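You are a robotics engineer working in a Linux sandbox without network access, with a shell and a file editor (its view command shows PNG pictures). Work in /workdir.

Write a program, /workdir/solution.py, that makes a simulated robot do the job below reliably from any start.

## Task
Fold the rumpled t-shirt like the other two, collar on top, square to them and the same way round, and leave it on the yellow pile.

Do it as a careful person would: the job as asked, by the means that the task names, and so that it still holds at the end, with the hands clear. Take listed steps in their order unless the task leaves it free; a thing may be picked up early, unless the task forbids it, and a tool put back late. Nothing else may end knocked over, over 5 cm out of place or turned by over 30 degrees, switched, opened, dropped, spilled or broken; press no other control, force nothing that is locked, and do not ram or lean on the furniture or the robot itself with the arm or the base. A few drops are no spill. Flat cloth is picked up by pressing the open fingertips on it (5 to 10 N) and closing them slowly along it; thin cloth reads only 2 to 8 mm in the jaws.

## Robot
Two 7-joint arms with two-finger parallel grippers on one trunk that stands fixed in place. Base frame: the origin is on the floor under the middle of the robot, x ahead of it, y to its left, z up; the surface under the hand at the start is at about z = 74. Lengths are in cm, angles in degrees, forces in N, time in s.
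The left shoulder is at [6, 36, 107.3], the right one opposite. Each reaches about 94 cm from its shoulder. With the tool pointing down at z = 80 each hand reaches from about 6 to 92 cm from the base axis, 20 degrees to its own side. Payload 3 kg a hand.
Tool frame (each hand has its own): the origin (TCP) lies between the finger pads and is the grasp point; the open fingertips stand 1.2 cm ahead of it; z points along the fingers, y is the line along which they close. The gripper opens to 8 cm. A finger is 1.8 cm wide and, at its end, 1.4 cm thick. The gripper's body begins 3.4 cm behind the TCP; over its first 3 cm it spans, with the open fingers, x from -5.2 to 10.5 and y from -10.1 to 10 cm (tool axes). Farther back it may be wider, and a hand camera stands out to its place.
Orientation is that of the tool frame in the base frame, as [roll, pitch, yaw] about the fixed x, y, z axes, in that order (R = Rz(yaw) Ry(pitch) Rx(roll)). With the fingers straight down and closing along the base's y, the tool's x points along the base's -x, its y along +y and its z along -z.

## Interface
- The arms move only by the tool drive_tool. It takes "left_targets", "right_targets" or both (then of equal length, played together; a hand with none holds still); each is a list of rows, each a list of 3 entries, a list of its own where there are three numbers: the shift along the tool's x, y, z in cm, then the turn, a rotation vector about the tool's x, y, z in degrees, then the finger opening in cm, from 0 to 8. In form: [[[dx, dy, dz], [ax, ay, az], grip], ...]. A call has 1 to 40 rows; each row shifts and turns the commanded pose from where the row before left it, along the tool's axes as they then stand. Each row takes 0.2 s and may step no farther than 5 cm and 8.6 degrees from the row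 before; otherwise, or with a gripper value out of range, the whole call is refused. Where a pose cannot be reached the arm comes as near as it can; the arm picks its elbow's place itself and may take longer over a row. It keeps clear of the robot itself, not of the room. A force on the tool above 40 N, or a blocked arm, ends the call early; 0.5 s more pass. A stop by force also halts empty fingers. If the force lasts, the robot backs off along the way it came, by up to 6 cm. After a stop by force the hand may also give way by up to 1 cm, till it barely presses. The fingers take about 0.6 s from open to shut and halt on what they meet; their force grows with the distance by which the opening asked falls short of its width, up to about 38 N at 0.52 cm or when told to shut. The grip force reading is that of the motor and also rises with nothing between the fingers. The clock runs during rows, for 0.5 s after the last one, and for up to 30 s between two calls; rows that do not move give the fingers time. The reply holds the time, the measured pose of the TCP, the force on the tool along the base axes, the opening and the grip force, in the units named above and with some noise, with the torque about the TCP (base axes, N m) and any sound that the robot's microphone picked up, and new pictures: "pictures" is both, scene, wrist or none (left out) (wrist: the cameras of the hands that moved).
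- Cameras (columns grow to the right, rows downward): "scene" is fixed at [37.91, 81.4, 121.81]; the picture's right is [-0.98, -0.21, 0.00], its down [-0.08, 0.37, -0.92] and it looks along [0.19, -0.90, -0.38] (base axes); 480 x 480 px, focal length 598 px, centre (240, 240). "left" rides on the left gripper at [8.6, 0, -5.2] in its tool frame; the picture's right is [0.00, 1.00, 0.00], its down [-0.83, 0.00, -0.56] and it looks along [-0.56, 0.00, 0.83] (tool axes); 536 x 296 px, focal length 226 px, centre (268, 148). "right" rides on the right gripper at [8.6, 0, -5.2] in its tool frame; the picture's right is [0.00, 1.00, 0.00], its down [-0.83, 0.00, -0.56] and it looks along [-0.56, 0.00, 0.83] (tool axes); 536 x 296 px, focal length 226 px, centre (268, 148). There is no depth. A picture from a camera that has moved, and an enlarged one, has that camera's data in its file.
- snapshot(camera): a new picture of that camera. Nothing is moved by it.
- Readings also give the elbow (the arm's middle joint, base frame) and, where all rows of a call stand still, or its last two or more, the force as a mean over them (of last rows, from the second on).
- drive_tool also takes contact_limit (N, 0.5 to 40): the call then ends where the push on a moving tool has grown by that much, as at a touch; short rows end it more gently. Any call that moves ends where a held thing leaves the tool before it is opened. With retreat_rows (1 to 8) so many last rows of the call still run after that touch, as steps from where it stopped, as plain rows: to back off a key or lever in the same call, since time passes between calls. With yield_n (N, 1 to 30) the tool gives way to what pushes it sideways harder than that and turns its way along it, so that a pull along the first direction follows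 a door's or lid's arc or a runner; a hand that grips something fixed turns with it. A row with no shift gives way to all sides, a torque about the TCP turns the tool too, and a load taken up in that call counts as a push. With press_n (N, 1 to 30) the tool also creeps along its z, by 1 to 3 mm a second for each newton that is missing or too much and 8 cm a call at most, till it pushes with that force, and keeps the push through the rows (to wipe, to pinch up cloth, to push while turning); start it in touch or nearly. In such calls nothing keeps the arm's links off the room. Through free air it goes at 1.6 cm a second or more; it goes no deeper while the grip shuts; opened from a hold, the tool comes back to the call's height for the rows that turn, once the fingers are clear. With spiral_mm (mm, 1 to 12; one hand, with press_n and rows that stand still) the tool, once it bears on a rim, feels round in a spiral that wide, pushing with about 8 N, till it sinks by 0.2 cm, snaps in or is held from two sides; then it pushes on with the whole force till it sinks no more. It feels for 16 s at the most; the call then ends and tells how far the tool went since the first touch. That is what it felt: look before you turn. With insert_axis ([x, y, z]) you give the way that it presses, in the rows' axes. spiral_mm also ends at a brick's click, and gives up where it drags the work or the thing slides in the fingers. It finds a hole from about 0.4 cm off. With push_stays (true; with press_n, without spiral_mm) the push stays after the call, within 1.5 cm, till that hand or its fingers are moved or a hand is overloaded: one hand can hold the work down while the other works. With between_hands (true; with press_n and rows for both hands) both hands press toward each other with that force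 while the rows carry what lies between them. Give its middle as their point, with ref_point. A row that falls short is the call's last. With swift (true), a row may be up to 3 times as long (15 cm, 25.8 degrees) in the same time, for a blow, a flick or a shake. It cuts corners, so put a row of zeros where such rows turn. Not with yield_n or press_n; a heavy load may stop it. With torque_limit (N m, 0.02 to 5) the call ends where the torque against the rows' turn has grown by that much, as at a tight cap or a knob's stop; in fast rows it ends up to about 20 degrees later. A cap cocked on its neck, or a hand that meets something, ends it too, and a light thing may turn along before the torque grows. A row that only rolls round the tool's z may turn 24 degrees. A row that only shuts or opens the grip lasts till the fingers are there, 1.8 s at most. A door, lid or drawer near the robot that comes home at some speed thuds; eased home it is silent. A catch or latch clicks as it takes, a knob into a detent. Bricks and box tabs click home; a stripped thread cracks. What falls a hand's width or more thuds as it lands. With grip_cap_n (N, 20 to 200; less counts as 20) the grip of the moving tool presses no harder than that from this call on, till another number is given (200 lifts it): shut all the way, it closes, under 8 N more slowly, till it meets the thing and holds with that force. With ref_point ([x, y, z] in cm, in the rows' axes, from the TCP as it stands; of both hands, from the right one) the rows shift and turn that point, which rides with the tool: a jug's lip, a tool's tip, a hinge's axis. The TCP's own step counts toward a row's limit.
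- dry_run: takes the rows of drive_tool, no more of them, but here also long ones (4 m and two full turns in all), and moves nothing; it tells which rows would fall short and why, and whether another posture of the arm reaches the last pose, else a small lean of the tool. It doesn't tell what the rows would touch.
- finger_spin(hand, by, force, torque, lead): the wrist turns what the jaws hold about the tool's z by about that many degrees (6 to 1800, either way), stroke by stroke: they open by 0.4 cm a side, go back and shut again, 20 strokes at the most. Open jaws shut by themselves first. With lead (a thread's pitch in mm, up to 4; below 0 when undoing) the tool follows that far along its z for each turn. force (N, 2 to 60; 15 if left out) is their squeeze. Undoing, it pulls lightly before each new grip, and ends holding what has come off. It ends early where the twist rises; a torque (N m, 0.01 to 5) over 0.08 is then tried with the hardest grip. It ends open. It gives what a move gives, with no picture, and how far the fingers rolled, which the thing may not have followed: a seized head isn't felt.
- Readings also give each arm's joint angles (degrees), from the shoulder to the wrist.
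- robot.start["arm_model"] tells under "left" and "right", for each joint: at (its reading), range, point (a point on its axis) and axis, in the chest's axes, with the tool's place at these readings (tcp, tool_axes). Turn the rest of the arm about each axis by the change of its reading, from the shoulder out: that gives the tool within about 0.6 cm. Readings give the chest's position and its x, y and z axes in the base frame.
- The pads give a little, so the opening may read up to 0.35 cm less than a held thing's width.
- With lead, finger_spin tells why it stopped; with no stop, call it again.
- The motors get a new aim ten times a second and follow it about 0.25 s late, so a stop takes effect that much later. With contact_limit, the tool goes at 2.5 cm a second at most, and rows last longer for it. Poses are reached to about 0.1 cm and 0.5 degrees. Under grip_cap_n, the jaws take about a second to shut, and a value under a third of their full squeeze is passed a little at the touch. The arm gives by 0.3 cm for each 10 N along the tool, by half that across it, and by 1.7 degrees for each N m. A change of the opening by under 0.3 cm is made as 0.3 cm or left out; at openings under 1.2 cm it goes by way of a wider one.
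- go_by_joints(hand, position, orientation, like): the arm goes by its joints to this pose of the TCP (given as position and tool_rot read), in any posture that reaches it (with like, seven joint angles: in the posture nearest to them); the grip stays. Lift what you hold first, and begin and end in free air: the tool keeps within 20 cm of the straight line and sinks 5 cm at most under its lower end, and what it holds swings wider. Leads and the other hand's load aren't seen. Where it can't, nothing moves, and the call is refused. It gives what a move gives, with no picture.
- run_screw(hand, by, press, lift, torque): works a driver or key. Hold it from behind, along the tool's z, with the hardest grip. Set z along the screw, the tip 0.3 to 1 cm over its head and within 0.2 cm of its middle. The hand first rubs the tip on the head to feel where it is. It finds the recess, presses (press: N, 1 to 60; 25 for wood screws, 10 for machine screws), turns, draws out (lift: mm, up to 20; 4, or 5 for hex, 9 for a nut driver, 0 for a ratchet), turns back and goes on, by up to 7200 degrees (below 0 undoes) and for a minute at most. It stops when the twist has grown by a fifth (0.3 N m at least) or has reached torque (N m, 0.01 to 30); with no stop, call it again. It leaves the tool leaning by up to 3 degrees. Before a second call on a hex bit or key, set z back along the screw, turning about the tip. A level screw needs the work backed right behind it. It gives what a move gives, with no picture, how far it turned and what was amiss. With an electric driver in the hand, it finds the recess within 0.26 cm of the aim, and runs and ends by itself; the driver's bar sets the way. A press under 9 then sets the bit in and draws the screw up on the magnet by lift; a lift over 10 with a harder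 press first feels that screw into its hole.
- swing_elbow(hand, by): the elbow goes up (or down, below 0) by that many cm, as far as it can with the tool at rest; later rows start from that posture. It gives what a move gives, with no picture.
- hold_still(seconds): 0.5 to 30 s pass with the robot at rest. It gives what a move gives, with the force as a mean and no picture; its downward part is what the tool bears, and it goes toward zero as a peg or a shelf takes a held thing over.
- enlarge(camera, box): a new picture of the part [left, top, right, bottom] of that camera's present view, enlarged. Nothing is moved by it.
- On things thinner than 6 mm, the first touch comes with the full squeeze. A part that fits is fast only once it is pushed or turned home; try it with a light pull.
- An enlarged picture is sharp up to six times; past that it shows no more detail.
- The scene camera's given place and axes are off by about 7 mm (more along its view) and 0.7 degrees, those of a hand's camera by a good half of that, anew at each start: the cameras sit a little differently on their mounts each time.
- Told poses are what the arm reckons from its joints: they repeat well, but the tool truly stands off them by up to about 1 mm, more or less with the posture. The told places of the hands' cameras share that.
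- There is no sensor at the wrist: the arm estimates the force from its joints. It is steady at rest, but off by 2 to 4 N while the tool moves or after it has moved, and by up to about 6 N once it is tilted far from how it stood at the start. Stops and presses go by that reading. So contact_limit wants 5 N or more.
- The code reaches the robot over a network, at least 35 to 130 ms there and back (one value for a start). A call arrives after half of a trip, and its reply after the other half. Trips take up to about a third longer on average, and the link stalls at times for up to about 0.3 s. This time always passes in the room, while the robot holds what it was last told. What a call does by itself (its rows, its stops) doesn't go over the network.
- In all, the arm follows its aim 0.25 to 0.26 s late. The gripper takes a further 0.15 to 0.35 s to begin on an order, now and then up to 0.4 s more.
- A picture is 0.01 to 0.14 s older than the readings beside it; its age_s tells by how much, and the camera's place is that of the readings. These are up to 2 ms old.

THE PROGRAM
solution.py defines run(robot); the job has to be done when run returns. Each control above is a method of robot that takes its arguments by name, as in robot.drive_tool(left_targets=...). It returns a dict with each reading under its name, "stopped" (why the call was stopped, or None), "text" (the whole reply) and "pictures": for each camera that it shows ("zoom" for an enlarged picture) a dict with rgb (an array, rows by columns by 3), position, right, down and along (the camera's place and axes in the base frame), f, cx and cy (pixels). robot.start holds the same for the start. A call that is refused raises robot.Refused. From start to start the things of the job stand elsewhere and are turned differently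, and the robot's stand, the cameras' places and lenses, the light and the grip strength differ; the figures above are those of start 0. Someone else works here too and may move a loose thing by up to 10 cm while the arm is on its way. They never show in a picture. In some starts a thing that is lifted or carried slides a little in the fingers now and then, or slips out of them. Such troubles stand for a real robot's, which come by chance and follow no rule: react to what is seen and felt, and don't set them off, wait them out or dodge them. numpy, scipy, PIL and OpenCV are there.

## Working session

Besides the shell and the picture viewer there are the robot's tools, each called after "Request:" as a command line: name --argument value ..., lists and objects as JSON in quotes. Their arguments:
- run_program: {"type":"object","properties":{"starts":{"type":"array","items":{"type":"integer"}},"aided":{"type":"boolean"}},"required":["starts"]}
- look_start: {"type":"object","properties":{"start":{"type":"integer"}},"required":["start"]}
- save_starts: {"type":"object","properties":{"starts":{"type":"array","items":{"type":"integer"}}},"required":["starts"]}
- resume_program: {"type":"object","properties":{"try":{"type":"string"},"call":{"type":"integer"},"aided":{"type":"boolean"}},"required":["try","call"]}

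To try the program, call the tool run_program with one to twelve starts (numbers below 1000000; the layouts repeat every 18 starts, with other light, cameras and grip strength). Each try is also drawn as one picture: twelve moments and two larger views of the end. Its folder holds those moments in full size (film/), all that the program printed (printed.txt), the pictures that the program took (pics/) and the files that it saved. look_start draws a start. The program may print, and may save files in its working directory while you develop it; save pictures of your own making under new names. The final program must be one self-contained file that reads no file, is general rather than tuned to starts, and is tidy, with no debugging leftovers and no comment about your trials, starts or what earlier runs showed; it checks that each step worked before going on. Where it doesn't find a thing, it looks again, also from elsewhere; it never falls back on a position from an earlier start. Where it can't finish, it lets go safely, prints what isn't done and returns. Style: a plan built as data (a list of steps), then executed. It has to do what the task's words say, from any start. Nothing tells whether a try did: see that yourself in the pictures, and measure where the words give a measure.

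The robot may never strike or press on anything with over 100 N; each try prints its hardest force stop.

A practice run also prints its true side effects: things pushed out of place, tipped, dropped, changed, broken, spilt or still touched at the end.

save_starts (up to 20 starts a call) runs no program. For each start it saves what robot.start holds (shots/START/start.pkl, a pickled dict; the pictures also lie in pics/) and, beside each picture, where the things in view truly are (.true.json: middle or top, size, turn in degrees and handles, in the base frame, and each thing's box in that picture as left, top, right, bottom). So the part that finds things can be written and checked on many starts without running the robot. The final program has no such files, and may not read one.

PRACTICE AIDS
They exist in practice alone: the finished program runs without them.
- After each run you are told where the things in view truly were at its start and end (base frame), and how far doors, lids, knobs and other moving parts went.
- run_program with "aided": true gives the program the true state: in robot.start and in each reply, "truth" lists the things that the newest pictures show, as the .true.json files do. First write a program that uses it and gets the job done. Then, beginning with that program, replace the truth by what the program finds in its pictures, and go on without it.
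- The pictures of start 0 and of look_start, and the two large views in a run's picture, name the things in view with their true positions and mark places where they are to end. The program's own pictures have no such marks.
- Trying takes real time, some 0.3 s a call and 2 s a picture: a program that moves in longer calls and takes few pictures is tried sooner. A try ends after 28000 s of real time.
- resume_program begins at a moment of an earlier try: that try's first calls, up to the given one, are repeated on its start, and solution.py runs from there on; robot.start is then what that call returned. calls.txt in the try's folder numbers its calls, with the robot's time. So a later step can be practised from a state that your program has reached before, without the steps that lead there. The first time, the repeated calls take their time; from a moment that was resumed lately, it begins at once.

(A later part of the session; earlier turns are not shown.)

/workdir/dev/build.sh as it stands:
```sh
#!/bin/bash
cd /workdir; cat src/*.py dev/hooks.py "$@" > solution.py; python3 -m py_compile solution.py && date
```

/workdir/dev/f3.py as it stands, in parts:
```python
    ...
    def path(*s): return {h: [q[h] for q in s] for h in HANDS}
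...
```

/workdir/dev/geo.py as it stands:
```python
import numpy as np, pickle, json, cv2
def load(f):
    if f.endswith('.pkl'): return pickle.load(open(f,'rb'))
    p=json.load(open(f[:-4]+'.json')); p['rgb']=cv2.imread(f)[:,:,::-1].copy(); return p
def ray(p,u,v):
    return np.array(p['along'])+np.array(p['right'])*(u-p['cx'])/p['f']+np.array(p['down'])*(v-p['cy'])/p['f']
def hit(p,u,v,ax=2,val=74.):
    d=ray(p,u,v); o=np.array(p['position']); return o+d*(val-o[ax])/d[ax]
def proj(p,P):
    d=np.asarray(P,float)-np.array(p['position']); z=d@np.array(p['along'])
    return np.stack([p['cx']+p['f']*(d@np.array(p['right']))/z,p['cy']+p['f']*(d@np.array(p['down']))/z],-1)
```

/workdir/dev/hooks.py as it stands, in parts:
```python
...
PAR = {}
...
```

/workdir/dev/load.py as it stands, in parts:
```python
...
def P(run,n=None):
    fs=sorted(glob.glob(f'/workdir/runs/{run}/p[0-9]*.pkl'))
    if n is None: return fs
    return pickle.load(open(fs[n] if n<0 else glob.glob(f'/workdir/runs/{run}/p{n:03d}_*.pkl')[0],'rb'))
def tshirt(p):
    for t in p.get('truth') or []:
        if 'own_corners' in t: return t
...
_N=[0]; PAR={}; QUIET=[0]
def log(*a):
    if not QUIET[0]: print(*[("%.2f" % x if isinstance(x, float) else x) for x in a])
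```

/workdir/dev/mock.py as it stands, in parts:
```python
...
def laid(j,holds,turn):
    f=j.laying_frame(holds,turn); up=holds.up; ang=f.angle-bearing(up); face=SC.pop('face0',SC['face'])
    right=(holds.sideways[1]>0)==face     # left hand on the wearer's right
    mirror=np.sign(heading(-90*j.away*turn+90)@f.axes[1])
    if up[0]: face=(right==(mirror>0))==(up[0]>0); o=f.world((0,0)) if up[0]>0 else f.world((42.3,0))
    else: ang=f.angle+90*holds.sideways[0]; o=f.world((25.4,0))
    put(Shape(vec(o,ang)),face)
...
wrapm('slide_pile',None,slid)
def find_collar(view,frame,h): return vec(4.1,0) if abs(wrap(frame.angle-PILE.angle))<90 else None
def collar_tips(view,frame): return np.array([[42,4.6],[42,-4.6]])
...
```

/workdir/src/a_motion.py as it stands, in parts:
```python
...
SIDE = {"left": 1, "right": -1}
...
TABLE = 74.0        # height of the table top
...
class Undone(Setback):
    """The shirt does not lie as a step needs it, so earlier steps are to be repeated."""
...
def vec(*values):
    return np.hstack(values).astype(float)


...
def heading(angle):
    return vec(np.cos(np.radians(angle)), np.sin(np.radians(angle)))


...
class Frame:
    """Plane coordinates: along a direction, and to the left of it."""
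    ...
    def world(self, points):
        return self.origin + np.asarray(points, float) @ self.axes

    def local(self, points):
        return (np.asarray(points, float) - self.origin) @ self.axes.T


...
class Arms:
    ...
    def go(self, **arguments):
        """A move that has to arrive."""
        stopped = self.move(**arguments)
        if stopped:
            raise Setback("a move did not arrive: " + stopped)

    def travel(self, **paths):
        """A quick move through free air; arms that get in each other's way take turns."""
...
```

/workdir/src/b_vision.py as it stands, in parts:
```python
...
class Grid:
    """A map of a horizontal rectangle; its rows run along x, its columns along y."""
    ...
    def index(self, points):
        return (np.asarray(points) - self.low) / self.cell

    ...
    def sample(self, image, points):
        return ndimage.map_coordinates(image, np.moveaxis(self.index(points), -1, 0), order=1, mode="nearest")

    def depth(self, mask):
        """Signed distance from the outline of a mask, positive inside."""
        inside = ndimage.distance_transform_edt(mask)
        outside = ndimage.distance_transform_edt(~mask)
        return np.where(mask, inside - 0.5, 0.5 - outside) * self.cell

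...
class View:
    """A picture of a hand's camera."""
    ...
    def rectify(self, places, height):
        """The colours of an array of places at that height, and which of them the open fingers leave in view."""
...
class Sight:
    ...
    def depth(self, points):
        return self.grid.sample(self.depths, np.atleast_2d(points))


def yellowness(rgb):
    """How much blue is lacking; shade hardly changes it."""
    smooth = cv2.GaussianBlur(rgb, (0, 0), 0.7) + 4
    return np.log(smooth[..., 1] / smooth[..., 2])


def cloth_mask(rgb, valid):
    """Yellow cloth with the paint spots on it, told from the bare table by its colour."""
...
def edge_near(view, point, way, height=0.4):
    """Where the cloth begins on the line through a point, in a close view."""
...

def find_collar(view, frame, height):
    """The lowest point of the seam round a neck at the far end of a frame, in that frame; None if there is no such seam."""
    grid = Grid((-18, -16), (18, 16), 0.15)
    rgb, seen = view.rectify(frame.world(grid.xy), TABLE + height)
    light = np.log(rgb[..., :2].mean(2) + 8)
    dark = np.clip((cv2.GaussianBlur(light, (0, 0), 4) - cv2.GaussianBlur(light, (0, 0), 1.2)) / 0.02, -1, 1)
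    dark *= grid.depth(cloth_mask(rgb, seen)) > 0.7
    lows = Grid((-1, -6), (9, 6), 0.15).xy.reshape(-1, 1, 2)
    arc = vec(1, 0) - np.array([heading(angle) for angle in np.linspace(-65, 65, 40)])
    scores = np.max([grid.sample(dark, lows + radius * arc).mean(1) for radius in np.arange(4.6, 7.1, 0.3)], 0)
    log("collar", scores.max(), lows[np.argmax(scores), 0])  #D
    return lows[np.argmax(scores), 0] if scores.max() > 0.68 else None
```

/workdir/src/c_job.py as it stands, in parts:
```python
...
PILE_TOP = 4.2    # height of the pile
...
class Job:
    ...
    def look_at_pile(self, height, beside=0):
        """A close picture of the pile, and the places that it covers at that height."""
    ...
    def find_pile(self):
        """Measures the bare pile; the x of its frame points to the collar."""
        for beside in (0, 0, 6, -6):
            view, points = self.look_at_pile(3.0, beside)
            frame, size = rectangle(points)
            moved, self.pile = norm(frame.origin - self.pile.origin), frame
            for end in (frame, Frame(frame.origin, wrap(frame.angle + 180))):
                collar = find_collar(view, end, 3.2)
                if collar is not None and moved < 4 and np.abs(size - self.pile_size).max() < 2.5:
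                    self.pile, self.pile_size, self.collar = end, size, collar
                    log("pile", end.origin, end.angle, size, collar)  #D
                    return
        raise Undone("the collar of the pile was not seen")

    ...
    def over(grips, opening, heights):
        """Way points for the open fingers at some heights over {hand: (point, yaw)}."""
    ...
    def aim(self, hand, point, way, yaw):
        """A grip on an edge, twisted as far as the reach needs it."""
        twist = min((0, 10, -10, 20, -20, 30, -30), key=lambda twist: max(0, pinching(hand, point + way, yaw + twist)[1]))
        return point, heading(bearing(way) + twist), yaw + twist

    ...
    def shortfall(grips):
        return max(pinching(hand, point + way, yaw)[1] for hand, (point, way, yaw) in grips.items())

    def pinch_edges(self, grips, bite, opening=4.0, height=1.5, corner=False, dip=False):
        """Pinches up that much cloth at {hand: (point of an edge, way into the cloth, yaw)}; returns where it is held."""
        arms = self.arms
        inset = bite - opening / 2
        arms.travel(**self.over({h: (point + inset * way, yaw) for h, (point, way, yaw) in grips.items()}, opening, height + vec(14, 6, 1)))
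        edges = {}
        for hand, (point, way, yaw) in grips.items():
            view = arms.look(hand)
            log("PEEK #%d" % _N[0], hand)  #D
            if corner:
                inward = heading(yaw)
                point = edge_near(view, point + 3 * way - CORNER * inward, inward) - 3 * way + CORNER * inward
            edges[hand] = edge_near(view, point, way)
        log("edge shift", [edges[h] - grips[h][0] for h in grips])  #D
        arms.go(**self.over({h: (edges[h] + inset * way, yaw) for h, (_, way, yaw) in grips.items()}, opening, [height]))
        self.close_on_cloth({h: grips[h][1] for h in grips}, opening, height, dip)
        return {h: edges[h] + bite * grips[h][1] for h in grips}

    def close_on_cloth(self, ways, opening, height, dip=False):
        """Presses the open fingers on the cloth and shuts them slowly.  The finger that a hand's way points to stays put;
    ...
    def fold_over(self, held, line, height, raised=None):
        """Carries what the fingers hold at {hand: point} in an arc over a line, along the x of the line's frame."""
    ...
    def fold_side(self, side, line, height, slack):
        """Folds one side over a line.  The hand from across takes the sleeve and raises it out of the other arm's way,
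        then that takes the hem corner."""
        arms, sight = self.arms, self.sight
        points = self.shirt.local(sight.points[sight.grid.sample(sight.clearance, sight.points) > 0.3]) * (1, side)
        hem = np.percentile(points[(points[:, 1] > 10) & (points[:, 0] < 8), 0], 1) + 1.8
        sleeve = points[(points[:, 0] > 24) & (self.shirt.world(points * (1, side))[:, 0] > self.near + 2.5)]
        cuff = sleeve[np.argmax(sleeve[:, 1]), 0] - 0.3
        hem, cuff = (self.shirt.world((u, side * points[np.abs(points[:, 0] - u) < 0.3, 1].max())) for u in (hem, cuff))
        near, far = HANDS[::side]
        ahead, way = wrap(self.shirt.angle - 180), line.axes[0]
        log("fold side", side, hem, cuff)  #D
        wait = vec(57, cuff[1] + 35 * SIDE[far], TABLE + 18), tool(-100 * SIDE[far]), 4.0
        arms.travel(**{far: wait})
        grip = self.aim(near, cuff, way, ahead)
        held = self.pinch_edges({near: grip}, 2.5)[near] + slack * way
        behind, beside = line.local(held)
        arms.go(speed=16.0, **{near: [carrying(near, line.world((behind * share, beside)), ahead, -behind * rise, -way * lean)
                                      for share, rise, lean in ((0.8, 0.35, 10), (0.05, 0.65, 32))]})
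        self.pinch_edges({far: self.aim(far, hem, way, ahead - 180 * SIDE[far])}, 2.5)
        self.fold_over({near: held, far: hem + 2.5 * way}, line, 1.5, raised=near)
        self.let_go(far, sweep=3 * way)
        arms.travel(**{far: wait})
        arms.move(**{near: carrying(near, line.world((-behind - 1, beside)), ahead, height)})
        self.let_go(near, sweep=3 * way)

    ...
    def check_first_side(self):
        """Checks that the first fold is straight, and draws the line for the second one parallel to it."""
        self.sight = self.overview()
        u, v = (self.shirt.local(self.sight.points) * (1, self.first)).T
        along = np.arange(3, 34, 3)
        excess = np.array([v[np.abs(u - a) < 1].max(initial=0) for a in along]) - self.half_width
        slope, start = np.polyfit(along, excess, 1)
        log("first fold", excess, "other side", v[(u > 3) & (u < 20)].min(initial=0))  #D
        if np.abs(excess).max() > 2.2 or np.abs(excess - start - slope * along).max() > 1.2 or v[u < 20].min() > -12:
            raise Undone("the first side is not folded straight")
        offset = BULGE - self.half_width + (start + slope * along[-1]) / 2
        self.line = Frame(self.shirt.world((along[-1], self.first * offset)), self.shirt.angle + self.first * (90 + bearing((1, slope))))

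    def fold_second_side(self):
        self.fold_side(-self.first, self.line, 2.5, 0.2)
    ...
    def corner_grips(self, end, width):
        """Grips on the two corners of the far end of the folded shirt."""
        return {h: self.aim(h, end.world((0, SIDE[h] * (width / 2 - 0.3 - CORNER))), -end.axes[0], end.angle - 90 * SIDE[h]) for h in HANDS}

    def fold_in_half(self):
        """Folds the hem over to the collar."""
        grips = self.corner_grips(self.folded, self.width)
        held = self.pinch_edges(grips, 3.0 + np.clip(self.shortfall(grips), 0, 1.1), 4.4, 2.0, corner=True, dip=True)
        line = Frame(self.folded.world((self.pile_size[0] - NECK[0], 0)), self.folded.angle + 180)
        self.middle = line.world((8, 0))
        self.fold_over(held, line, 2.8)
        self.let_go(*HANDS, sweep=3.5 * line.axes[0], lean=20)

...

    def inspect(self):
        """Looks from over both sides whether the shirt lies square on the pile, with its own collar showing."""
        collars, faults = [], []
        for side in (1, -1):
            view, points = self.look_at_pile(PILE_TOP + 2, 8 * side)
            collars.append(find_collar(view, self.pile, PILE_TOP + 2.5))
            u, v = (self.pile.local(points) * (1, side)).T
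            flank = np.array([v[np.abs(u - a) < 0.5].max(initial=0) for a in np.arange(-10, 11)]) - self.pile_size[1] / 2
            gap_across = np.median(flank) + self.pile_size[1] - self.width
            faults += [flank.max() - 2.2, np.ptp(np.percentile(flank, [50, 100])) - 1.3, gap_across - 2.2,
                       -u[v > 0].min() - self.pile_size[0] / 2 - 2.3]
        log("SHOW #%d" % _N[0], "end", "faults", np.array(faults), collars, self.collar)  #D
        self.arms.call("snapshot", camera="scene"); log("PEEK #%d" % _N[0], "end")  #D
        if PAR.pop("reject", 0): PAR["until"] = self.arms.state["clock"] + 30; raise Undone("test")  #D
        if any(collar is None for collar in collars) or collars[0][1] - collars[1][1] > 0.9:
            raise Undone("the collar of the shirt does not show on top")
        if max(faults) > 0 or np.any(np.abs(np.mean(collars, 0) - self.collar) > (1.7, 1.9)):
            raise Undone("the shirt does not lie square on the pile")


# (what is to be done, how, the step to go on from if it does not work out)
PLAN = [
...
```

```bash
cd /workdir && cat > /tmp/a.py <<'E'
exec(open('/workdir/dev/load.py').read()); QUIET[0]=1
rows=[]
for d in sorted(glob.glob('/workdir/runs/03[3456]_*')):
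    try: L=open(d+'/log.txt').read()
    except: continue
    for m in re.finditer(r'STEP fold one side in.*?fold side (\S+) \[(.*?)\].*?edge shift \[array\((.*?)\)\].*?edge shift \[array\((.*?)\)\](.*?)first fold \[(.*?)\]',L,re.S):
        if 'SETBACK' in m[0]: continue
        side=int(m[1]); sh=eval(m[4]); ex=vec([float(x) for x in m[6].split()])
        rows.append((int(d.split('/')[-1][:3]),sh[1]*side,ex[0],ex[3:8].mean(),ex[-1])); 
rows=np.array(rows); print(rows)
r=rows.copy(); 
for k in set(r[:,0]): r[r[:,0]==k,1:]-=r[r[:,0]==k,1:].mean(0)
print(np.polyfit(r[:,1],r[:,2],1)*100, np.corrcoef(r[:,1],r[:,2])[0,1], r[:,2].std())
# print on the bare pile and on the stacked one
for d in sorted(glob.glob('/workdir/runs/036_*')):
    r=os.path.basename(d); L=open(d+'/log.txt').read(); out=[]
    for m in re.finditer(r'PILE #(\d+)',L):
        pl=re.findall(r'^pile \[(.*?)\] (\S+) \[(.*?)\]',L[:m.start()],re.M)
        if not pl: continue
        pl=pl[-1]; pile=Frame([float(x) for x in pl[0].split()],float(pl[1]))
        G=Grid((-8,-7),(1,7),.15); s=yellowness(View(P(r,int(m[1]))).rectify(pile.world(G.xy),TABLE+6.2)[0])
        step=re.findall(r'STEP (\S+ \S+)',L[:m.start()])[-1]
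        out.append('%s %.1f'%(step[:7],(s<np.median(s)*.6).sum()*.15**2))
    print(r,out)
E
python3 /tmp/a.py
```

```text
[[34.   0.1 -0.6 -0.2 -0.1]
 [34.  -0.2  0.1  0.2 -0.4]
 [34.  -0.3 -0.3  0.2  0.2]
 [34.   0.9 -0.4 -1.5 -2.7]
 [34.   0.7 -2.5 -1.6 -2.8]
 [34.   0.3  0.2 -0.2 -0.4]
 [34.  -0.7  0.8  0.2 -1.2]
 [34.   0.4  0.5  0.3  0. ]
 [34.  -0.4 -0.5 -0.4 -1.1]
 [35.  -0.1 -0.6  0.  -0.5]
 [35.   0.6 -0.3 -0.6 -1.3]
 [35.  -0.5 -0.1 -0.6 -1. ]
 [35.   0.1  0.5  0.3  0.2]
 [35.   0.8  0.1  0.3  0.1]
 [35.   0.4 -0.7 -0.9 -1. ]
 [35.   0.5 -1.9 -0.5 -1. ]
 [35.   0.1  0.1 -0.1 -0.5]
 [35.  -0.4  0.  -0.1 -0.5]
 [36.   0.5  0.3  0.8  0.9]
 [36.   0.4 -0.5 -0.3 -0.8]
 [36.   0.7 -0.   0.9  0.6]
 [36.  -1.5  0.4  0.6  0.5]
 [36.  -0.3  0.3  0.1 -0.4]
 [36.   0.5 -0.4  0.5  0.9]
 [36.  -1.2  0.9  0.8  0.7]
 [36.  -0.8  0.3  0.5  0.3]
 [36.  -0.4 -0.3  0.3  0.3]
 [36.   0.5 -0.   0.7  0.5]
 [36.   2.4 -0.4  1.2  0.7]]
[-37.2  -0. ] -0.40649632423872506 0.6696068914393312
036_start105 ['have th 8.4', 'check h 14.4', 'check h 13.2']
036_start111 ['find th 8.8', 'have th 8.6', 'have th 1.2', 'check h 13.9', 'check h 14.1']
036_start74 ['have th 7.8', 'check h 12.0', 'check h 12.2']
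036_start75 ['find th 8.6', 'find th 8.7']
036_start81 ['have th 7.6', 'check h 15.0', 'check h 13.1']
036_start82 ['have th 8.1', 'check h 11.9', 'check h 11.6', 'find th 8.3']
036_start84 []
036_start85 ['have th 9.3', 'check h 11.7', 'check h 12.9']
036_start87 ['have th 8.2', 'have th 7.6', 'check h 3.7', 'check h 3.6']
036_start88 ['have th 9.9', 'check h 13.3', 'check h 12.7']
036_start89 ['find th 7.9']
036_start93 []
```

```bash
cd /workdir && cat > /tmp/ed.py <<'E'
def sub(path, old, new, n=1):
    s=open(path).read(); assert s.count(old)==n,(s.count(old),old); open(path,'w').write(s.replace(old,new))
J='/workdir/src/c_job.py'; A='/workdir/src/a_motion.py'; V='/workdir/src/b_vision.py'
sub(J,'''        self.pinch_edges({far: self.aim(far, hem, way, ahead - 180 * SIDE[far])}, 2.5)
        self.fold_over({near: held, far: hem + 2.5 * way}, line, 1.5, raised=near)
''','''        corner = self.pinch_edges({far: self.aim(far, hem, way, ahead - 180 * SIDE[far])}, 2.5, corner=True)[far]
        self.fold_over({near: held, far: corner}, line, 1.5, raised=near)
''')
sub(J,'''> 1.2 or v[u < 20].min() > -12:
            raise Undone("the first side is not folded straight")
''','''> 1.2:
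            raise Undone("the first side is not folded straight")
        if v[u < 20].min() > -12 or v.min() > -15.5:
            raise Undone("the other side no longer lies spread out")
''')
sub(J,'''    def pinch_edges(self, grips, bite, opening=4.0, height=1.5, corner=False, dip=False):
        """Pinches up that much cloth at {hand: (point of an edge, way into the cloth, yaw)}; returns where it is held."""
        arms = self.arms
        inset = bite - opening / 2
        arms.travel(**self.over({h: (point + inset * way, yaw) for h, (point, way, yaw) in grips.items()}, opening, height + vec(14, 6, 1)))
        edges = {}
''','''    def pinch_edges(self, grips, bite, opening=4.0, height=1.5, corner=False, dip=False, spare=0):
        """Pinches up that much cloth at {hand: (point of an edge, way into the cloth, yaw)}, and a spare length more
        if the reach needs it; returns where the cloth is held."""
        arms, edges = self.arms, {}

        def inside(grips, depth):
            more = np.clip(self.shortfall(grips), 0, spare)
            return {h: (point + (depth + more) * way, yaw) for h, (point, way, yaw) in grips.items()}

        arms.travel(**self.over(inside(grips, bite - opening / 2), opening, height + vec(14, 6, 1)))
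''')
sub(J,'''            edges[hand] = edge_near(view, point, way)
        log("edge shift", [edges[h] - grips[h][0] for h in grips])  #D
        arms.go(**self.over({h: (edges[h] + inset * way, yaw) for h, (_, way, yaw) in grips.items()}, opening, [height]))
        self.close_on_cloth({h: grips[h][1] for h in grips}, opening, height, dip)
        return {h: edges[h] + bite * grips[h][1] for h in grips}
''','''            edges[hand] = edge_near(view, point, way), way, yaw
        log("edge shift", [edges[h][0] - grips[h][0] for h in grips], "short", self.shortfall(edges))  #D
        arms.go(**self.over(inside(edges, bite - opening / 2), opening, [height]))
        self.close_on_cloth({h: grips[h][1] for h in grips}, opening, height, dip)
        return {h: point for h, (point, _) in inside(edges, bite).items()}
''')
sub(J,'''        grips = self.corner_grips(self.folded, self.width)
        held = self.pinch_edges(grips, 3.0 + np.clip(self.shortfall(grips), 0, 1.1), 4.4, 2.0, corner=True, dip=True)
''','''        held = self.pinch_edges(self.corner_grips(self.folded, self.width), 3.0, 4.4, 2.0, corner=True, dip=True, spare=1.8)
''')
# collar from the best of some views; height of the top
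sub(V,'''def find_collar(view, frame, height):
    """The lowest point of the seam round a neck at the far end of a frame, in that frame; None if there is no such seam."""
    grid = Grid((-18, -16), (18, 16), 0.15)
    rgb, seen = view.rectify(frame.world(grid.xy), TABLE + height)
    light = np.log(rgb[..., :2].mean(2) + 8)
    dark = np.clip((cv2.GaussianBlur(light, (0, 0), 4) - cv2.GaussianBlur(light, (0, 0), 1.2)) / 0.02, -1, 1)
    dark *= grid.depth(cloth_mask(rgb, seen)) > 0.7
    lows = Grid((-1, -6), (9, 6), 0.15).xy.reshape(-1, 1, 2)
    arc = vec(1, 0) - np.array([heading(angle) for angle in np.linspace(-65, 65, 40)])
    scores = np.max([grid.sample(dark, lows + radius * arc).mean(1) for radius in np.arange(4.6, 7.1, 0.3)], 0)
    log("collar", scores.max(), lows[np.argmax(scores), 0])  #D
    return lows[np.argmax(scores), 0] if scores.max() > 0.68 else None
''','''def find_collar(views, frame, height):
    """The lowest point of the seam round a neck at the far end of a frame, in that frame; None if there is no such seam."""
    grid = Grid((-18, -16), (18, 16), 0.15)
    lows = Grid((-1, -6), (9, 6), 0.15).xy.reshape(-1, 1, 2)
    arc = vec(1, 0) - np.array([heading(angle) for angle in np.linspace(-65, 65, 40)])
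    scores = []
    for view in views:
        rgb, seen = view.rectify(frame.world(grid.xy), TABLE + height)
        light = np.log(rgb[..., :2].mean(2) + 8)
        dark = np.clip((cv2.GaussianBlur(light, (0, 0), 4) - cv2.GaussianBlur(light, (0, 0), 1.2)) / 0.02, -1, 1)
        dark *= grid.depth(cloth_mask(rgb, seen)) > 0.7
        scores += [grid.sample(dark, lows + radius * arc).mean(1) for radius in np.arange(4.6, 7.1, 0.3)]
    scores = np.max(scores, 0)
    log("collar", scores.max(), lows[np.argmax(scores), 0])  #D
    return lows[np.argmax(scores), 0] if scores.max() > 0.68 else None


def top_height(views, frame):
    """The height at which two views of the print in the middle of a frame agree best."""
    places, heights = frame.world(Grid((-8, -6), (3, 6), 0.15).xy), np.arange(1, 12, 0.25)
    return max(heights, key=lambda z: np.corrcoef([yellowness(view.rectify(places, TABLE + z)[0]).ravel() for view in views])[0, 1])
''')
sub(J,"collar = find_collar(view, end, 3.2)","collar = find_collar([view], end, 3.2)")
E
python3 /tmp/ed.py; cat > /tmp/a.py <<'E'
exec(open('/workdir/dev/load.py').read()); QUIET[0]=1
for d in sorted(glob.glob('/workdir/runs/03[456]_*')):
    r=os.path.basename(d)
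    try: L=open(d+'/log.txt').read()
    except: continue
    for m in re.finditer(r'STEP check how it lies.*?PILE #(\d+).*?PILE #(\d+)',L,re.S):
        pl=re.findall(r'^pile \[(.*?)\] (\S+) \[(.*?)\] ?(.*)',L[:m.start()],re.M)[-1]; pile=Frame([float(x) for x in pl[0].split()],float(pl[1]))
        vs=[View(P(r,int(n))) for n in m.groups()]; t=tshirt(P(r,int(m[2]))); z=top_height(vs,pile)
        print(r,'top',z,'true',t and round(t['top_z']-74,1),'collar',find_collar(vs,pile,6.7),find_collar(vs,pile,z-.5),'pile',pl[3],'neck',pile.local(t['neck'][:2]) if t else '')
E
python3 /tmp/a.py
```

```text
034_start36 top 6.25 true 8.5 collar [ 5.6 -1.8] [ 6.2 -0.9] pile [4.6 0.2] neck [11.1 -0.8]
034_start41 top 6.5 true 8.0 collar [4.7 0.9] [5.2 0.8] pile [4.4 0.2] neck [11.1  0.5]
034_start46 top 7.75 true 8.2 collar [ 5.9 -0.4] [ 5.6 -0.1] pile [4.6 0.2] neck [10.8 -0.5]
034_start47 top 6.25 true 8.5 collar [5.5 0.9] [6.1 0.5] pile [4.4 0. ] neck [11.  1.]
034_start49 top 6.75 true 7.8 collar [4.7 1.4] [5.  1.4] pile [4.4 0.2] neck [11.3  0.8]
034_start51 top 8.0 true 9.1 collar [ 3.8 -0.6] [ 3.4 -0.9] pile [4.6 0.2] neck [9.8 1.5]
035_start54 top 7.0 true 8.4 collar [ 5.5 -1.6] [ 5.5 -1.5] pile [4.4 0. ] neck [11.3 -0.2]
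035_start55 top 6.0 true 8.4 collar [ 5.8 -1.6] [ 6.2 -2.2] pile [4.4 0. ] neck [12.2 -2.3]
035_start56 top 7.0 true 7.7 collar [ 5.  -1.9] [ 5.  -2.1] pile [4.6 0. ] neck [12.2 -2.6]
035_start60 top 6.25 true 8.7 collar [ 4.9 -0.4] [ 5.3 -0.1] pile [4.4 0. ] neck [ 9.7 -0.7]
035_start61 top 7.5 true 8.3 collar [ 4.7 -1.3] [ 4.4 -1.3] pile [4.4 0. ] neck [11.  -1.6]
035_start69 top 7.0 true 8.6 collar [6.4 0.9] [6.5 0.9] pile [4.6 0.2] neck [9.4 0.5]
036_start105 top 7.5 true 8.8 collar [3.5 0.6] [3.2 0.5] pile [4.6 0. ] neck [10.1  1.6]
036_start111 top 7.25 true 8.4 collar [ 6.4 -1.2] [ 6.2 -1.2] pile [4.4 0. ] neck [11.4 -1.1]
036_start74 top 6.75 true 8.4 collar [5.2 0.6] [5.3 0.5] pile [4.6 0. ] neck [10.6  1.5]
036_start81 top 8.0 true 8.4 collar [ 5.3 -0.6] [ 4.7 -0.3] pile [4.7 0.2] neck [11.3 -1.7]
036_start82 top 5.75 true 8.1 collar [ 4.3 -2.5] [ 5.3 -2.4] pile [4.4 0.2] neck [11.1 -1.9]
036_start85 top 7.5 true 8.1 collar [5.6 1.2] [5.5 1.2] pile [4.6 0.2] neck [10.3 -0.3]
036_start87 top 7.25 true 8.8 collar [1.6 0.9] [1.6 0.9] pile [4.6 0.2] neck [8.1 2.1]
036_start88 top 6.75 true 8.3 collar [ 5.3 -1.2] [ 5.6 -1.3] pile [4.6 0. ] neck [11.7 -0.1]
```

```bash
cd /workdir && cat > /tmp/ed.py <<'E'
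def sub(path, old, new, n=1):
    s=open(path).read(); assert s.count(old)==n,(s.count(old),old); open(path,'w').write(s.replace(old,new))
J='/workdir/src/c_job.py'
s=open(J).read()
a=s.index("    def inspect("); b=s.index("# (what is to be done")
s=s[:a]+'''    def inspect(self):
        """Looks from over both sides whether the shirt lies square on the pile, with its collar showing."""
        views, faults = [], []
        for side in (1, -1):
            view, points = self.look_at_pile(PILE_TOP + 2, 8 * side)
            views.append(view)
            u, v = (self.pile.local(points) * (1, side)).T
            flank = np.array([v[np.abs(u - a) < 0.5].max(initial=0) for a in np.arange(-10, 11)]) - self.pile_size[1] / 2
            gap_across = np.median(flank) + self.pile_size[1] - self.width
            faults += [flank.max() - 2.2, np.ptp(np.percentile(flank, [50, 100])) - 1.3, gap_across - 2.2,
                       -u[v > 0].min() - self.pile_size[0] / 2 - 2.3]
        collar = find_collar(views, self.pile, PILE_TOP + 2.5)
        log("SHOW #%d" % _N[0], "end", "faults", np.array(faults), collar, self.collar, top_height(views, self.pile))  #D
        if collar is None or top_height(views, self.pile) < PILE_TOP + 0.7:
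            raise Undone("the shirt does not lie on the pile with its collar on top")
        along, beside = collar - self.collar
        if max(faults) > 0 or not -1.0 < along < 2.5 or abs(beside) > 2.2:
            raise Undone("the shirt does not lie square on the pile")


'''+s[b:]
open(J,'w').write(s)
sub('/workdir/dev/mock.py',"mirror=np.sign(heading(-90*j.away*turn+90)@f.axes[1])","mirror=-1 if turn else 1")
sub('/workdir/dev/mock.py',"def find_collar(view,frame,h):","def top_height(*a): return 7\ndef find_collar(view,frame,h):")
E
python3 /tmp/ed.py; (for l in 0 2 3 7 9 10 14 15 17; do echo "== $l"; Q=1 python3 dev/mock.py $l 2>&1 | tail -8 | cut -c1-220; done) > /tmp/m1.txt & (for l in 3 10 6 15 11 16; do echo "== $l parity"; Q=1 python3 dev/mock.py $l 1 2>&1 | tail -8 | cut -c1-220; done) > /tmp/m2.txt; wait; cat /tmp/m1.txt /tmp/m2.txt
```

```text
== 0
The shirt lies folded on the pile.
sim time 190
== 2
The shirt lies folded on the pile.
sim time 196
== 3
The shirt lies folded on the pile.
sim time 188
== 7
The shirt lies folded on the pile.
sim time 171
== 9
The shirt lies folded on the pile.
sim time 206
== 10
The shirt lies folded on the pile.
sim time 205
== 14
The shirt lies folded on the pile.
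sim time 189
== 15
The shirt lies folded on the pile.
sim time 224
== 17
The shirt lies folded on the pile.
sim time 186
== 3 parity
The shirt lies folded on the pile.
sim time 208
== 10 parity
The shirt lies folded on the pile.
sim time 186
== 6 parity
The shirt lies folded on the pile.
sim time 205
== 15 parity
The shirt lies folded on the pile.
sim time 186
== 11 parity
The shirt lies folded on the pile.
sim time 170
== 16 parity
The shirt lies folded on the pile.
sim time 170
```

```bash
cd /workdir && cat > dev/e21.py <<'E'

_run = run
def run(robot):
    global SETBACKS
    SETBACKS = 8
    PAR.update(until=340)
    try:
        _run(robot)
    except Exception:
        log(traceback.format_exc())
E
dev/build.sh dev/e21.py
```

```text
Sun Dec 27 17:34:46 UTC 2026
```

Request:
run_program --starts '[129,147,165,123,141,118,125,143,117,120,128,122]' --aided true

```text
start 129: the program ran to its end; ended at 337 s after 176 calls; force stops 0; side effects: none; picture: runs/037_start129/film.png
truly, at the start (base frame, cm): yellow pile top [57.1, -65.8, 78.0], turned -65.0 degrees; yellow t-shirt middle [67.7, -5.4, 76.2], its own corners (two of the hem, then the upper outer ends) [[72.1, -2.0, 74.3], [67.4, -6.1, 74.2], [63.2, -0.1, 74.1], [74.5, -15.7, 74.1]], the middle of its top edge [64.0, -9.8, 74.2], 22% lying open
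truly, at the end (base frame, cm): yellow pile top [57.5, -65.1, 78.0], turned -65.0 degrees; yellow t-shirt middle [55.2, -67.0, 79.6], its own corners (two of the hem, then the upper outer ends) [[60.8, -58.5, 78.5], [63.1, -66.7, 78.6], [62.1, -69.7, 80.2], [60.3, -64.8, 80.4]], the middle of its top edge [66.0, -61.6, 78.3], 29% lying open; yellow pile middle [57.3, -65.8, 77.1], turned -64.0 degrees; folded yellow t-shirt middle [58.1, -66.1, 75.0], turned -64.0 degrees
The shirt lies folded on the pile.

start 147: the program ran to its end; ended at 412 s after 218 calls; force stops 0; side effects: none; picture: runs/037_start147/film.png
truly, at the start (base frame, cm): yellow pile top [57.1, -65.8, 78.0], turned -65.0 degrees; yellow t-shirt middle [67.7, -5.4, 76.2], its own corners (two of the hem, then the upper outer ends) [[72.1, -2.0, 74.3], [67.4, -6.1, 74.2], [63.2, -0.1, 74.1], [74.5, -15.7, 74.1]], the middle of its top edge [64.0, -9.8, 74.2], 22% lying open; yellow pile middle [56.9, -66.5, 77.1], turned -63.0 degrees; folded yellow t-shirt middle [57.5, -66.0, 75.0], turned -66.0 degrees
truly, at the end (base frame, cm): yellow pile top [58.0, -64.9, 78.0], turned -63.0 degrees; yellow t-shirt middle [57.0, -66.6, 79.6], its own corners (two of the hem, then the upper outer ends) [[58.8, -57.7, 78.4], [63.3, -68.8, 78.8], [65.9, -66.2, 79.7], [62.2, -68.2, 79.1]], the middle of its top edge [68.0, -59.3, 77.3], 32% lying open; yellow pile middle [57.8, -65.6, 77.1], turned -62.0 degrees; folded yellow t-shirt middle [58.7, -65.7, 75.0], turned -63.0 degrees
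Could not lay it flat, face down: a move did not arrive: out of reach.
The shirt lies folded on the pile.

start 165: the program ran to its end; ended at 398 s after 217 calls; force stops 1, the hardest at 40 N; side effects: none; picture: runs/037_start165/film.png
truly, at the start (base frame, cm): yellow pile top [57.1, -65.8, 78.0], turned -65.0 degrees; yellow t-shirt middle [67.7, -5.4, 76.2], its own corners (two of the hem, then the upper outer ends) [[72.1, -2.0, 74.3], [67.4, -6.1, 74.2], [63.2, -0.1, 74.1], [74.5, -15.7, 74.1]], the middle of its top edge [64.0, -9.8, 74.2], 22% lying open; yellow pile middle [56.9, -66.5, 77.1], turned -63.0 degrees; folded yellow t-shirt middle [57.5, -66.0, 75.0], turned -66.0 degrees
truly, at the end (base frame, cm): yellow pile top [58.3, -65.2, 78.0], turned -63.0 degrees; yellow t-shirt middle [56.8, -67.1, 79.7], its own corners (two of the hem, then the upper outer ends) [[59.1, -56.1, 79.1], [65.8, -69.7, 78.9], [65.0, -67.4, 78.2], [61.9, -66.5, 78.2]], the middle of its top edge [68.2, -59.7, 78.2], 32% lying open; yellow pile middle [58.1, -65.9, 77.1], turned -62.0 degrees; folded yellow t-shirt middle [59.0, -66.1, 75.0], turned -63.0 degrees
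Could not fold one side in: a move did not arrive: stopped in row 3 (left hand): the force on the tool passed its limit at 40 N (the readings are from after the stop); the commanded pose is now the measured one.
The shirt lies folded on the pile.

start 123: the program ran to its end; ended at 341 s after 197 calls; force stops 0; side effects: smocks was pushed out of place; picture: runs/037_start123/film.png
truly, at the start (base frame, cm): yellow pile top [66.1, -33.3, 78.0], turned -99.0 degrees; yellow t-shirt middle [81.4, 20.4, 76.2], its own corners (two of the hem, then the upper outer ends) [[86.7, 22.1, 74.3], [80.9, 19.9, 74.2], [78.9, 27.0, 74.1], [84.2, 8.5, 74.1]], the middle of its top edge [76.4, 17.6, 74.2], 22% lying open; yellow pile middle [65.5, -33.6, 77.1], turned -98.0 degrees; folded yellow t-shirt middle [66.5, -34.0, 75.0], turned -100.0 degrees
truly, at the end (base frame, cm): yellow pile top [67.9, -16.7, 78.0], turned -96.0 degrees; yellow t-shirt middle [65.7, -17.0, 79.6], its own corners (two of the hem, then the upper outer ends) [[73.3, -6.4, 77.0], [71.9, -20.2, 79.2], [70.3, -22.0, 80.2], [72.6, -11.9, 79.6]], the middle of its top edge [78.1, -19.9, 78.3], 30% lying open; yellow pile middle [67.3, -17.1, 77.1], turned -95.0 degrees; folded yellow t-shirt middle [68.2, -18.0, 75.0], turned -96.0 degrees
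Could not check how it lies: the shirt does not lie square on the pile.
time

start 141: the program ran to its end; ended at 477 s after 283 calls; force stops 0; side effects: smocks was pushed out of place; picture: runs/037_start141/film.png
truly, at the start (base frame, cm): yellow pile top [66.1, -33.2, 78.0], turned -99.0 degrees; yellow t-shirt middle [81.4, 20.5, 76.2], its own corners (two of the hem, then the upper outer ends) [[86.7, 22.1, 74.3], [80.9, 20.0, 74.2], [78.9, 27.1, 74.1], [84.2, 8.5, 74.1]], the middle of its top edge [76.3, 17.6, 74.2], 22% lying open; yellow pile middle [65.5, -33.6, 77.1], turned -98.0 degrees; folded yellow t-shirt middle [66.5, -34.0, 75.0], turned -100.0 degrees
truly, at the end (base frame, cm): yellow pile top [67.5, -18.5, 78.0], turned -95.0 degrees; yellow t-shirt middle [54.4, 2.3, 75.3], its own corners (two of the hem, then the upper outer ends) [[44.0, 6.4, 75.4], [47.9, -0.9, 76.2], [50.8, 4.4, 75.2], [51.3, 0.0, 76.4]], the middle of its top edge [43.6, 2.9, 72.1], 28% lying open; yellow pile middle [66.9, -18.9, 77.1], turned -94.0 degrees; folded yellow t-shirt middle [67.8, -19.8, 75.0], turned -96.0 degrees
Could not check the size: the sides are not folded straight.
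Could not lay the shirt on the pile: the edge of the shirt is not where it was.
time

start 118: the program ran to its end; ended at 272 s after 155 calls; force stops 0; side effects: none; picture: runs/037_start118/film.png
truly, at the start (base frame, cm): yellow pile top [58.1, -43.1, 78.0], turned -87.0 degrees; yellow t-shirt middle [67.7, 16.2, 76.2], its own corners (two of the hem, then the upper outer ends) [[73.3, 16.5, 74.3], [67.1, 15.9, 74.2], [67.0, 23.2, 74.1], [67.4, 3.9, 74.2]], the middle of its top edge [62.1, 14.7, 74.2], 22% lying open; yellow pile middle [57.6, -43.6, 77.1], turned -86.0 degrees; folded yellow t-shirt middle [58.9, -43.0, 75.0], turned -89.0 degrees
truly, at the end (base frame, cm): yellow pile top [58.1, -42.5, 78.0], turned -86.0 degrees; yellow t-shirt middle [56.0, -42.5, 79.5], its own corners (two of the hem, then the upper outer ends) [[62.1, -34.7, 78.3], [62.2, -46.9, 79.0], [60.8, -38.3, 80.4], [59.3, -46.4, 79.7]], the middle of its top edge [68.5, -40.3, 78.3], 30% lying open; yellow pile middle [57.7, -43.0, 77.1], turned -85.0 degrees; folded yellow t-shirt middle [58.9, -43.0, 75.0], turned -86.0 degrees
The shirt lies folded on the pile.

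start 125: the program ran to its end; ended at 218 s after 142 calls; force stops 0; side effects: none; picture: runs/037_start125/film.png
truly, at the start (base frame, cm): yellow pile top [67.6, -30.7, 78.0], turned -87.0 degrees; yellow t-shirt middle [76.8, 22.7, 76.2], its own corners (two of the hem, then the upper outer ends) [[82.1, 24.4, 74.3], [76.4, 22.1, 74.2], [74.3, 29.2, 74.1], [79.9, 10.7, 74.2]], the middle of its top edge [71.9, 19.7, 74.2], 22% lying open; yellow pile middle [67.2, -31.2, 77.1], turned -86.0 degrees; folded yellow t-shirt middle [68.4, -30.6, 75.0], turned -89.0 degrees
truly, at the end (base frame, cm): yellow pile top [67.6, -30.7, 78.0], turned -87.0 degrees; yellow t-shirt middle [64.5, 13.2, 74.3], its own corners (two of the hem, then the upper outer ends) [[75.9, -7.7, 75.2], [51.5, -10.4, 75.1], [43.0, 21.6, 70.1], [84.5, 24.7, 75.1]], the middle of its top edge [63.9, 32.3, 74.2], 89% lying open; yellow pile middle [67.2, -31.2, 77.1], turned -86.0 degrees; folded yellow t-shirt middle [68.4, -30.6, 75.0], turned -89.0 degrees
Could not lay it flat, face down: a move did not arrive: out of reach.
Could not lay it flat, face down: a move did not arrive: out of reach.
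Could not lay it flat, face down: a move did not arrive: out of reach.
Could not lay it flat, face down: a move did not arrive: out of reach.
Could not lay it flat, face down: a move did not arrive: out of reach.
Could not lay it flat, face down: a move did not arrive: out of reach.
Could not lay it flat, face down: a move did not arrive: out of reach.
Could not lay it flat, face down: a move did not arrive: out of reach.
Could not lay it flat, face down: a move did not arrive: out of reach.
Not done: lay it flat, face down; fold one side in; check that fold; fold the other side in; check the width; fold it in half; check the size; have the pile within reach; lay the shirt on the pile; check how it lies; have the pile in its place.

start 143: the program ran to its end; ended at 365 s after 211 calls; force stops 0; side effects: none; picture: runs/037_start143/film.png
truly, at the start (base frame, cm): yellow pile top [67.6, -30.7, 78.0], turned -87.0 degrees; yellow t-shirt middle [76.8, 22.7, 76.2], its own corners (two of the hem, then the upper outer ends) [[82.1, 24.4, 74.3], [76.4, 22.1, 74.2], [74.3, 29.2, 74.1], [79.9, 10.7, 74.2]], the middle of its top edge [71.9, 19.7, 74.2], 22% lying open; yellow pile middle [67.2, -31.2, 77.1], turned -86.0 degrees; folded yellow t-shirt middle [68.4, -30.6, 75.0], turned -89.0 degrees
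truly, at the end (base frame, cm): yellow pile top [67.6, -30.3, 78.0], turned -87.0 degrees; yellow t-shirt middle [69.1, 6.8, 74.6], its own corners (two of the hem, then the upper outer ends) [[60.0, 11.8, 75.7], [78.7, 31.7, 75.6], [49.3, 17.7, 74.1], [78.5, -19.2, 75.4]], the middle of its top edge [58.9, -6.1, 74.3], 64% lying open; yellow pile middle [67.1, -30.8, 77.1], turned -85.0 degrees; folded yellow t-shirt middle [68.3, -30.8, 75.0], turned -87.0 degrees
Could not fold it in half: the right hand does not hold the shirt.
Could not check how it lies: the shirt does not lie square on the pile.
time

start 117: the program ran to its end; ended at 362 s after 217 calls; force stops 0; side effects: none; picture: runs/037_start117/film.png
truly, at the start (base frame, cm): yellow pile top [66.2, -30.8, 78.0], turned -87.0 degrees; yellow t-shirt middle [76.0, 33.2, 76.2], its own corners (two of the hem, then the upper outer ends) [[81.3, 34.8, 74.3], [75.5, 32.7, 74.2], [73.6, 39.8, 74.1], [78.7, 21.2, 74.2]], the middle of its top edge [70.9, 30.3, 74.2], 22% lying open; yellow pile middle [65.7, -31.3, 77.1], turned -85.0 degrees; folded yellow t-shirt middle [66.9, -30.6, 75.0], turned -88.0 degrees
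truly, at the end (base frame, cm): yellow pile top [66.2, -31.3, 78.0], turned -85.0 degrees; yellow t-shirt middle [69.8, 3.0, 74.6], its own corners (two of the hem, then the upper outer ends) [[76.7, 30.9, 75.2], [59.6, 11.4, 74.9], [68.8, -19.5, 74.2], [52.3, 10.4, 75.3]], the middle of its top edge [63.5, -12.9, 74.2], 56% lying open; yellow pile middle [65.8, -31.8, 77.1], turned -84.0 degrees; folded yellow t-shirt middle [66.9, -31.6, 75.0], turned -85.0 degrees
Could not check how it lies: the shirt does not lie square on the pile.
time

start 120: the program ran to its end; ended at 331 s after 200 calls; force stops 0; side effects: none; picture: runs/037_start120/film.png
truly, at the start (base frame, cm): yellow pile top [51.5, -31.3, 78.0], turned -84.0 degrees; yellow t-shirt middle [71.5, 33.3, 76.2], its own corners (two of the hem, then the upper outer ends) [[76.1, 36.3, 74.3], [71.2, 32.7, 74.2], [67.3, 38.9, 74.1], [77.5, 22.6, 74.2]], the middle of its top edge [67.4, 29.1, 74.2], 22% lying open; yellow pile middle [51.1, -31.8, 77.1], turned -83.0 degrees; folded yellow t-shirt middle [52.2, -30.8, 75.0], turned -86.0 degrees
truly, at the end (base frame, cm): yellow pile top [51.5, -31.3, 78.0], turned -84.0 degrees; yellow t-shirt middle [49.5, -31.5, 79.5], its own corners (two of the hem, then the upper outer ends) [[55.5, -25.6, 78.7], [56.4, -37.4, 78.7], [53.5, -29.0, 79.7], [55.1, -32.6, 78.7]], the middle of its top edge [62.9, -29.8, 77.9], 32% lying open; yellow pile middle [51.1, -31.8, 77.1], turned -83.0 degrees; folded yellow t-shirt middle [52.2, -30.8, 75.0], turned -86.0 degrees
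The shirt lies folded on the pile.

start 128: the program ran to its end; ended at 229 s after 139 calls; force stops 0; side effects: none; picture: runs/037_start128/film.png
truly, at the start (base frame, cm): yellow pile top [64.2, -37.7, 78.0], turned -59.0 degrees; yellow t-shirt middle [70.8, 23.4, 76.2], its own corners (two of the hem, then the upper outer ends) [[75.8, 25.9, 74.3], [70.4, 22.9, 74.2], [67.3, 29.5, 74.1], [75.6, 12.1, 74.2]], the middle of its top edge [66.3, 19.8, 74.2], 22% lying open; yellow pile middle [64.0, -38.3, 77.1], turned -57.0 degrees; folded yellow t-shirt middle [64.5, -37.8, 75.0], turned -60.0 degrees
truly, at the end (base frame, cm): yellow pile top [64.2, -37.7, 78.0], turned -59.0 degrees; yellow t-shirt middle [61.8, -38.8, 79.9], its own corners (two of the hem, then the upper outer ends) [[64.8, -32.5, 79.0], [70.5, -40.2, 78.3], [63.9, -33.4, 81.1], [67.4, -35.4, 80.1]], the middle of its top edge [72.5, -32.6, 78.3], 30% lying open; yellow pile middle [64.0, -38.3, 77.1], turned -57.0 degrees; folded yellow t-shirt middle [64.5, -37.8, 75.0], turned -60.0 degrees
The shirt lies folded on the pile.

start 122: the program ran to its end; ended at 345 s after 203 calls; force stops 0; side effects: none; picture: runs/037_start122/film.png
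truly, at the start (base frame, cm): yellow pile top [48.3, -18.0, 78.0], turned -70.0 degrees; yellow t-shirt middle [64.1, 38.1, 76.2], its own corners (two of the hem, then the upper outer ends) [[68.9, 40.9, 74.3], [63.8, 37.5, 74.2], [60.2, 43.9, 74.1], [69.6, 27.1, 74.1]], the middle of its top edge [59.9, 34.2, 74.2], 22% lying open; yellow pile middle [48.0, -18.6, 77.1], turned -69.0 degrees; folded yellow t-shirt middle [48.8, -17.8, 75.0], turned -72.0 degrees
truly, at the end (base frame, cm): yellow pile top [48.3, -18.0, 78.0], turned -70.0 degrees; yellow t-shirt middle [56.3, 12.8, 74.8], its own corners (two of the hem, then the upper outer ends) [[37.7, 22.4, 75.1], [45.4, -4.5, 74.7], [57.5, -6.8, 75.5], [62.4, 38.8, 74.9]], the middle of its top edge [51.4, 16.9, 74.6], 56% lying open; yellow pile middle [48.0, -18.6, 77.1], turned -69.0 degrees; folded yellow t-shirt middle [48.8, -17.8, 75.0], turned -72.0 degrees
Could not lay it flat, face down: the shirt does not lie flat.
time
```

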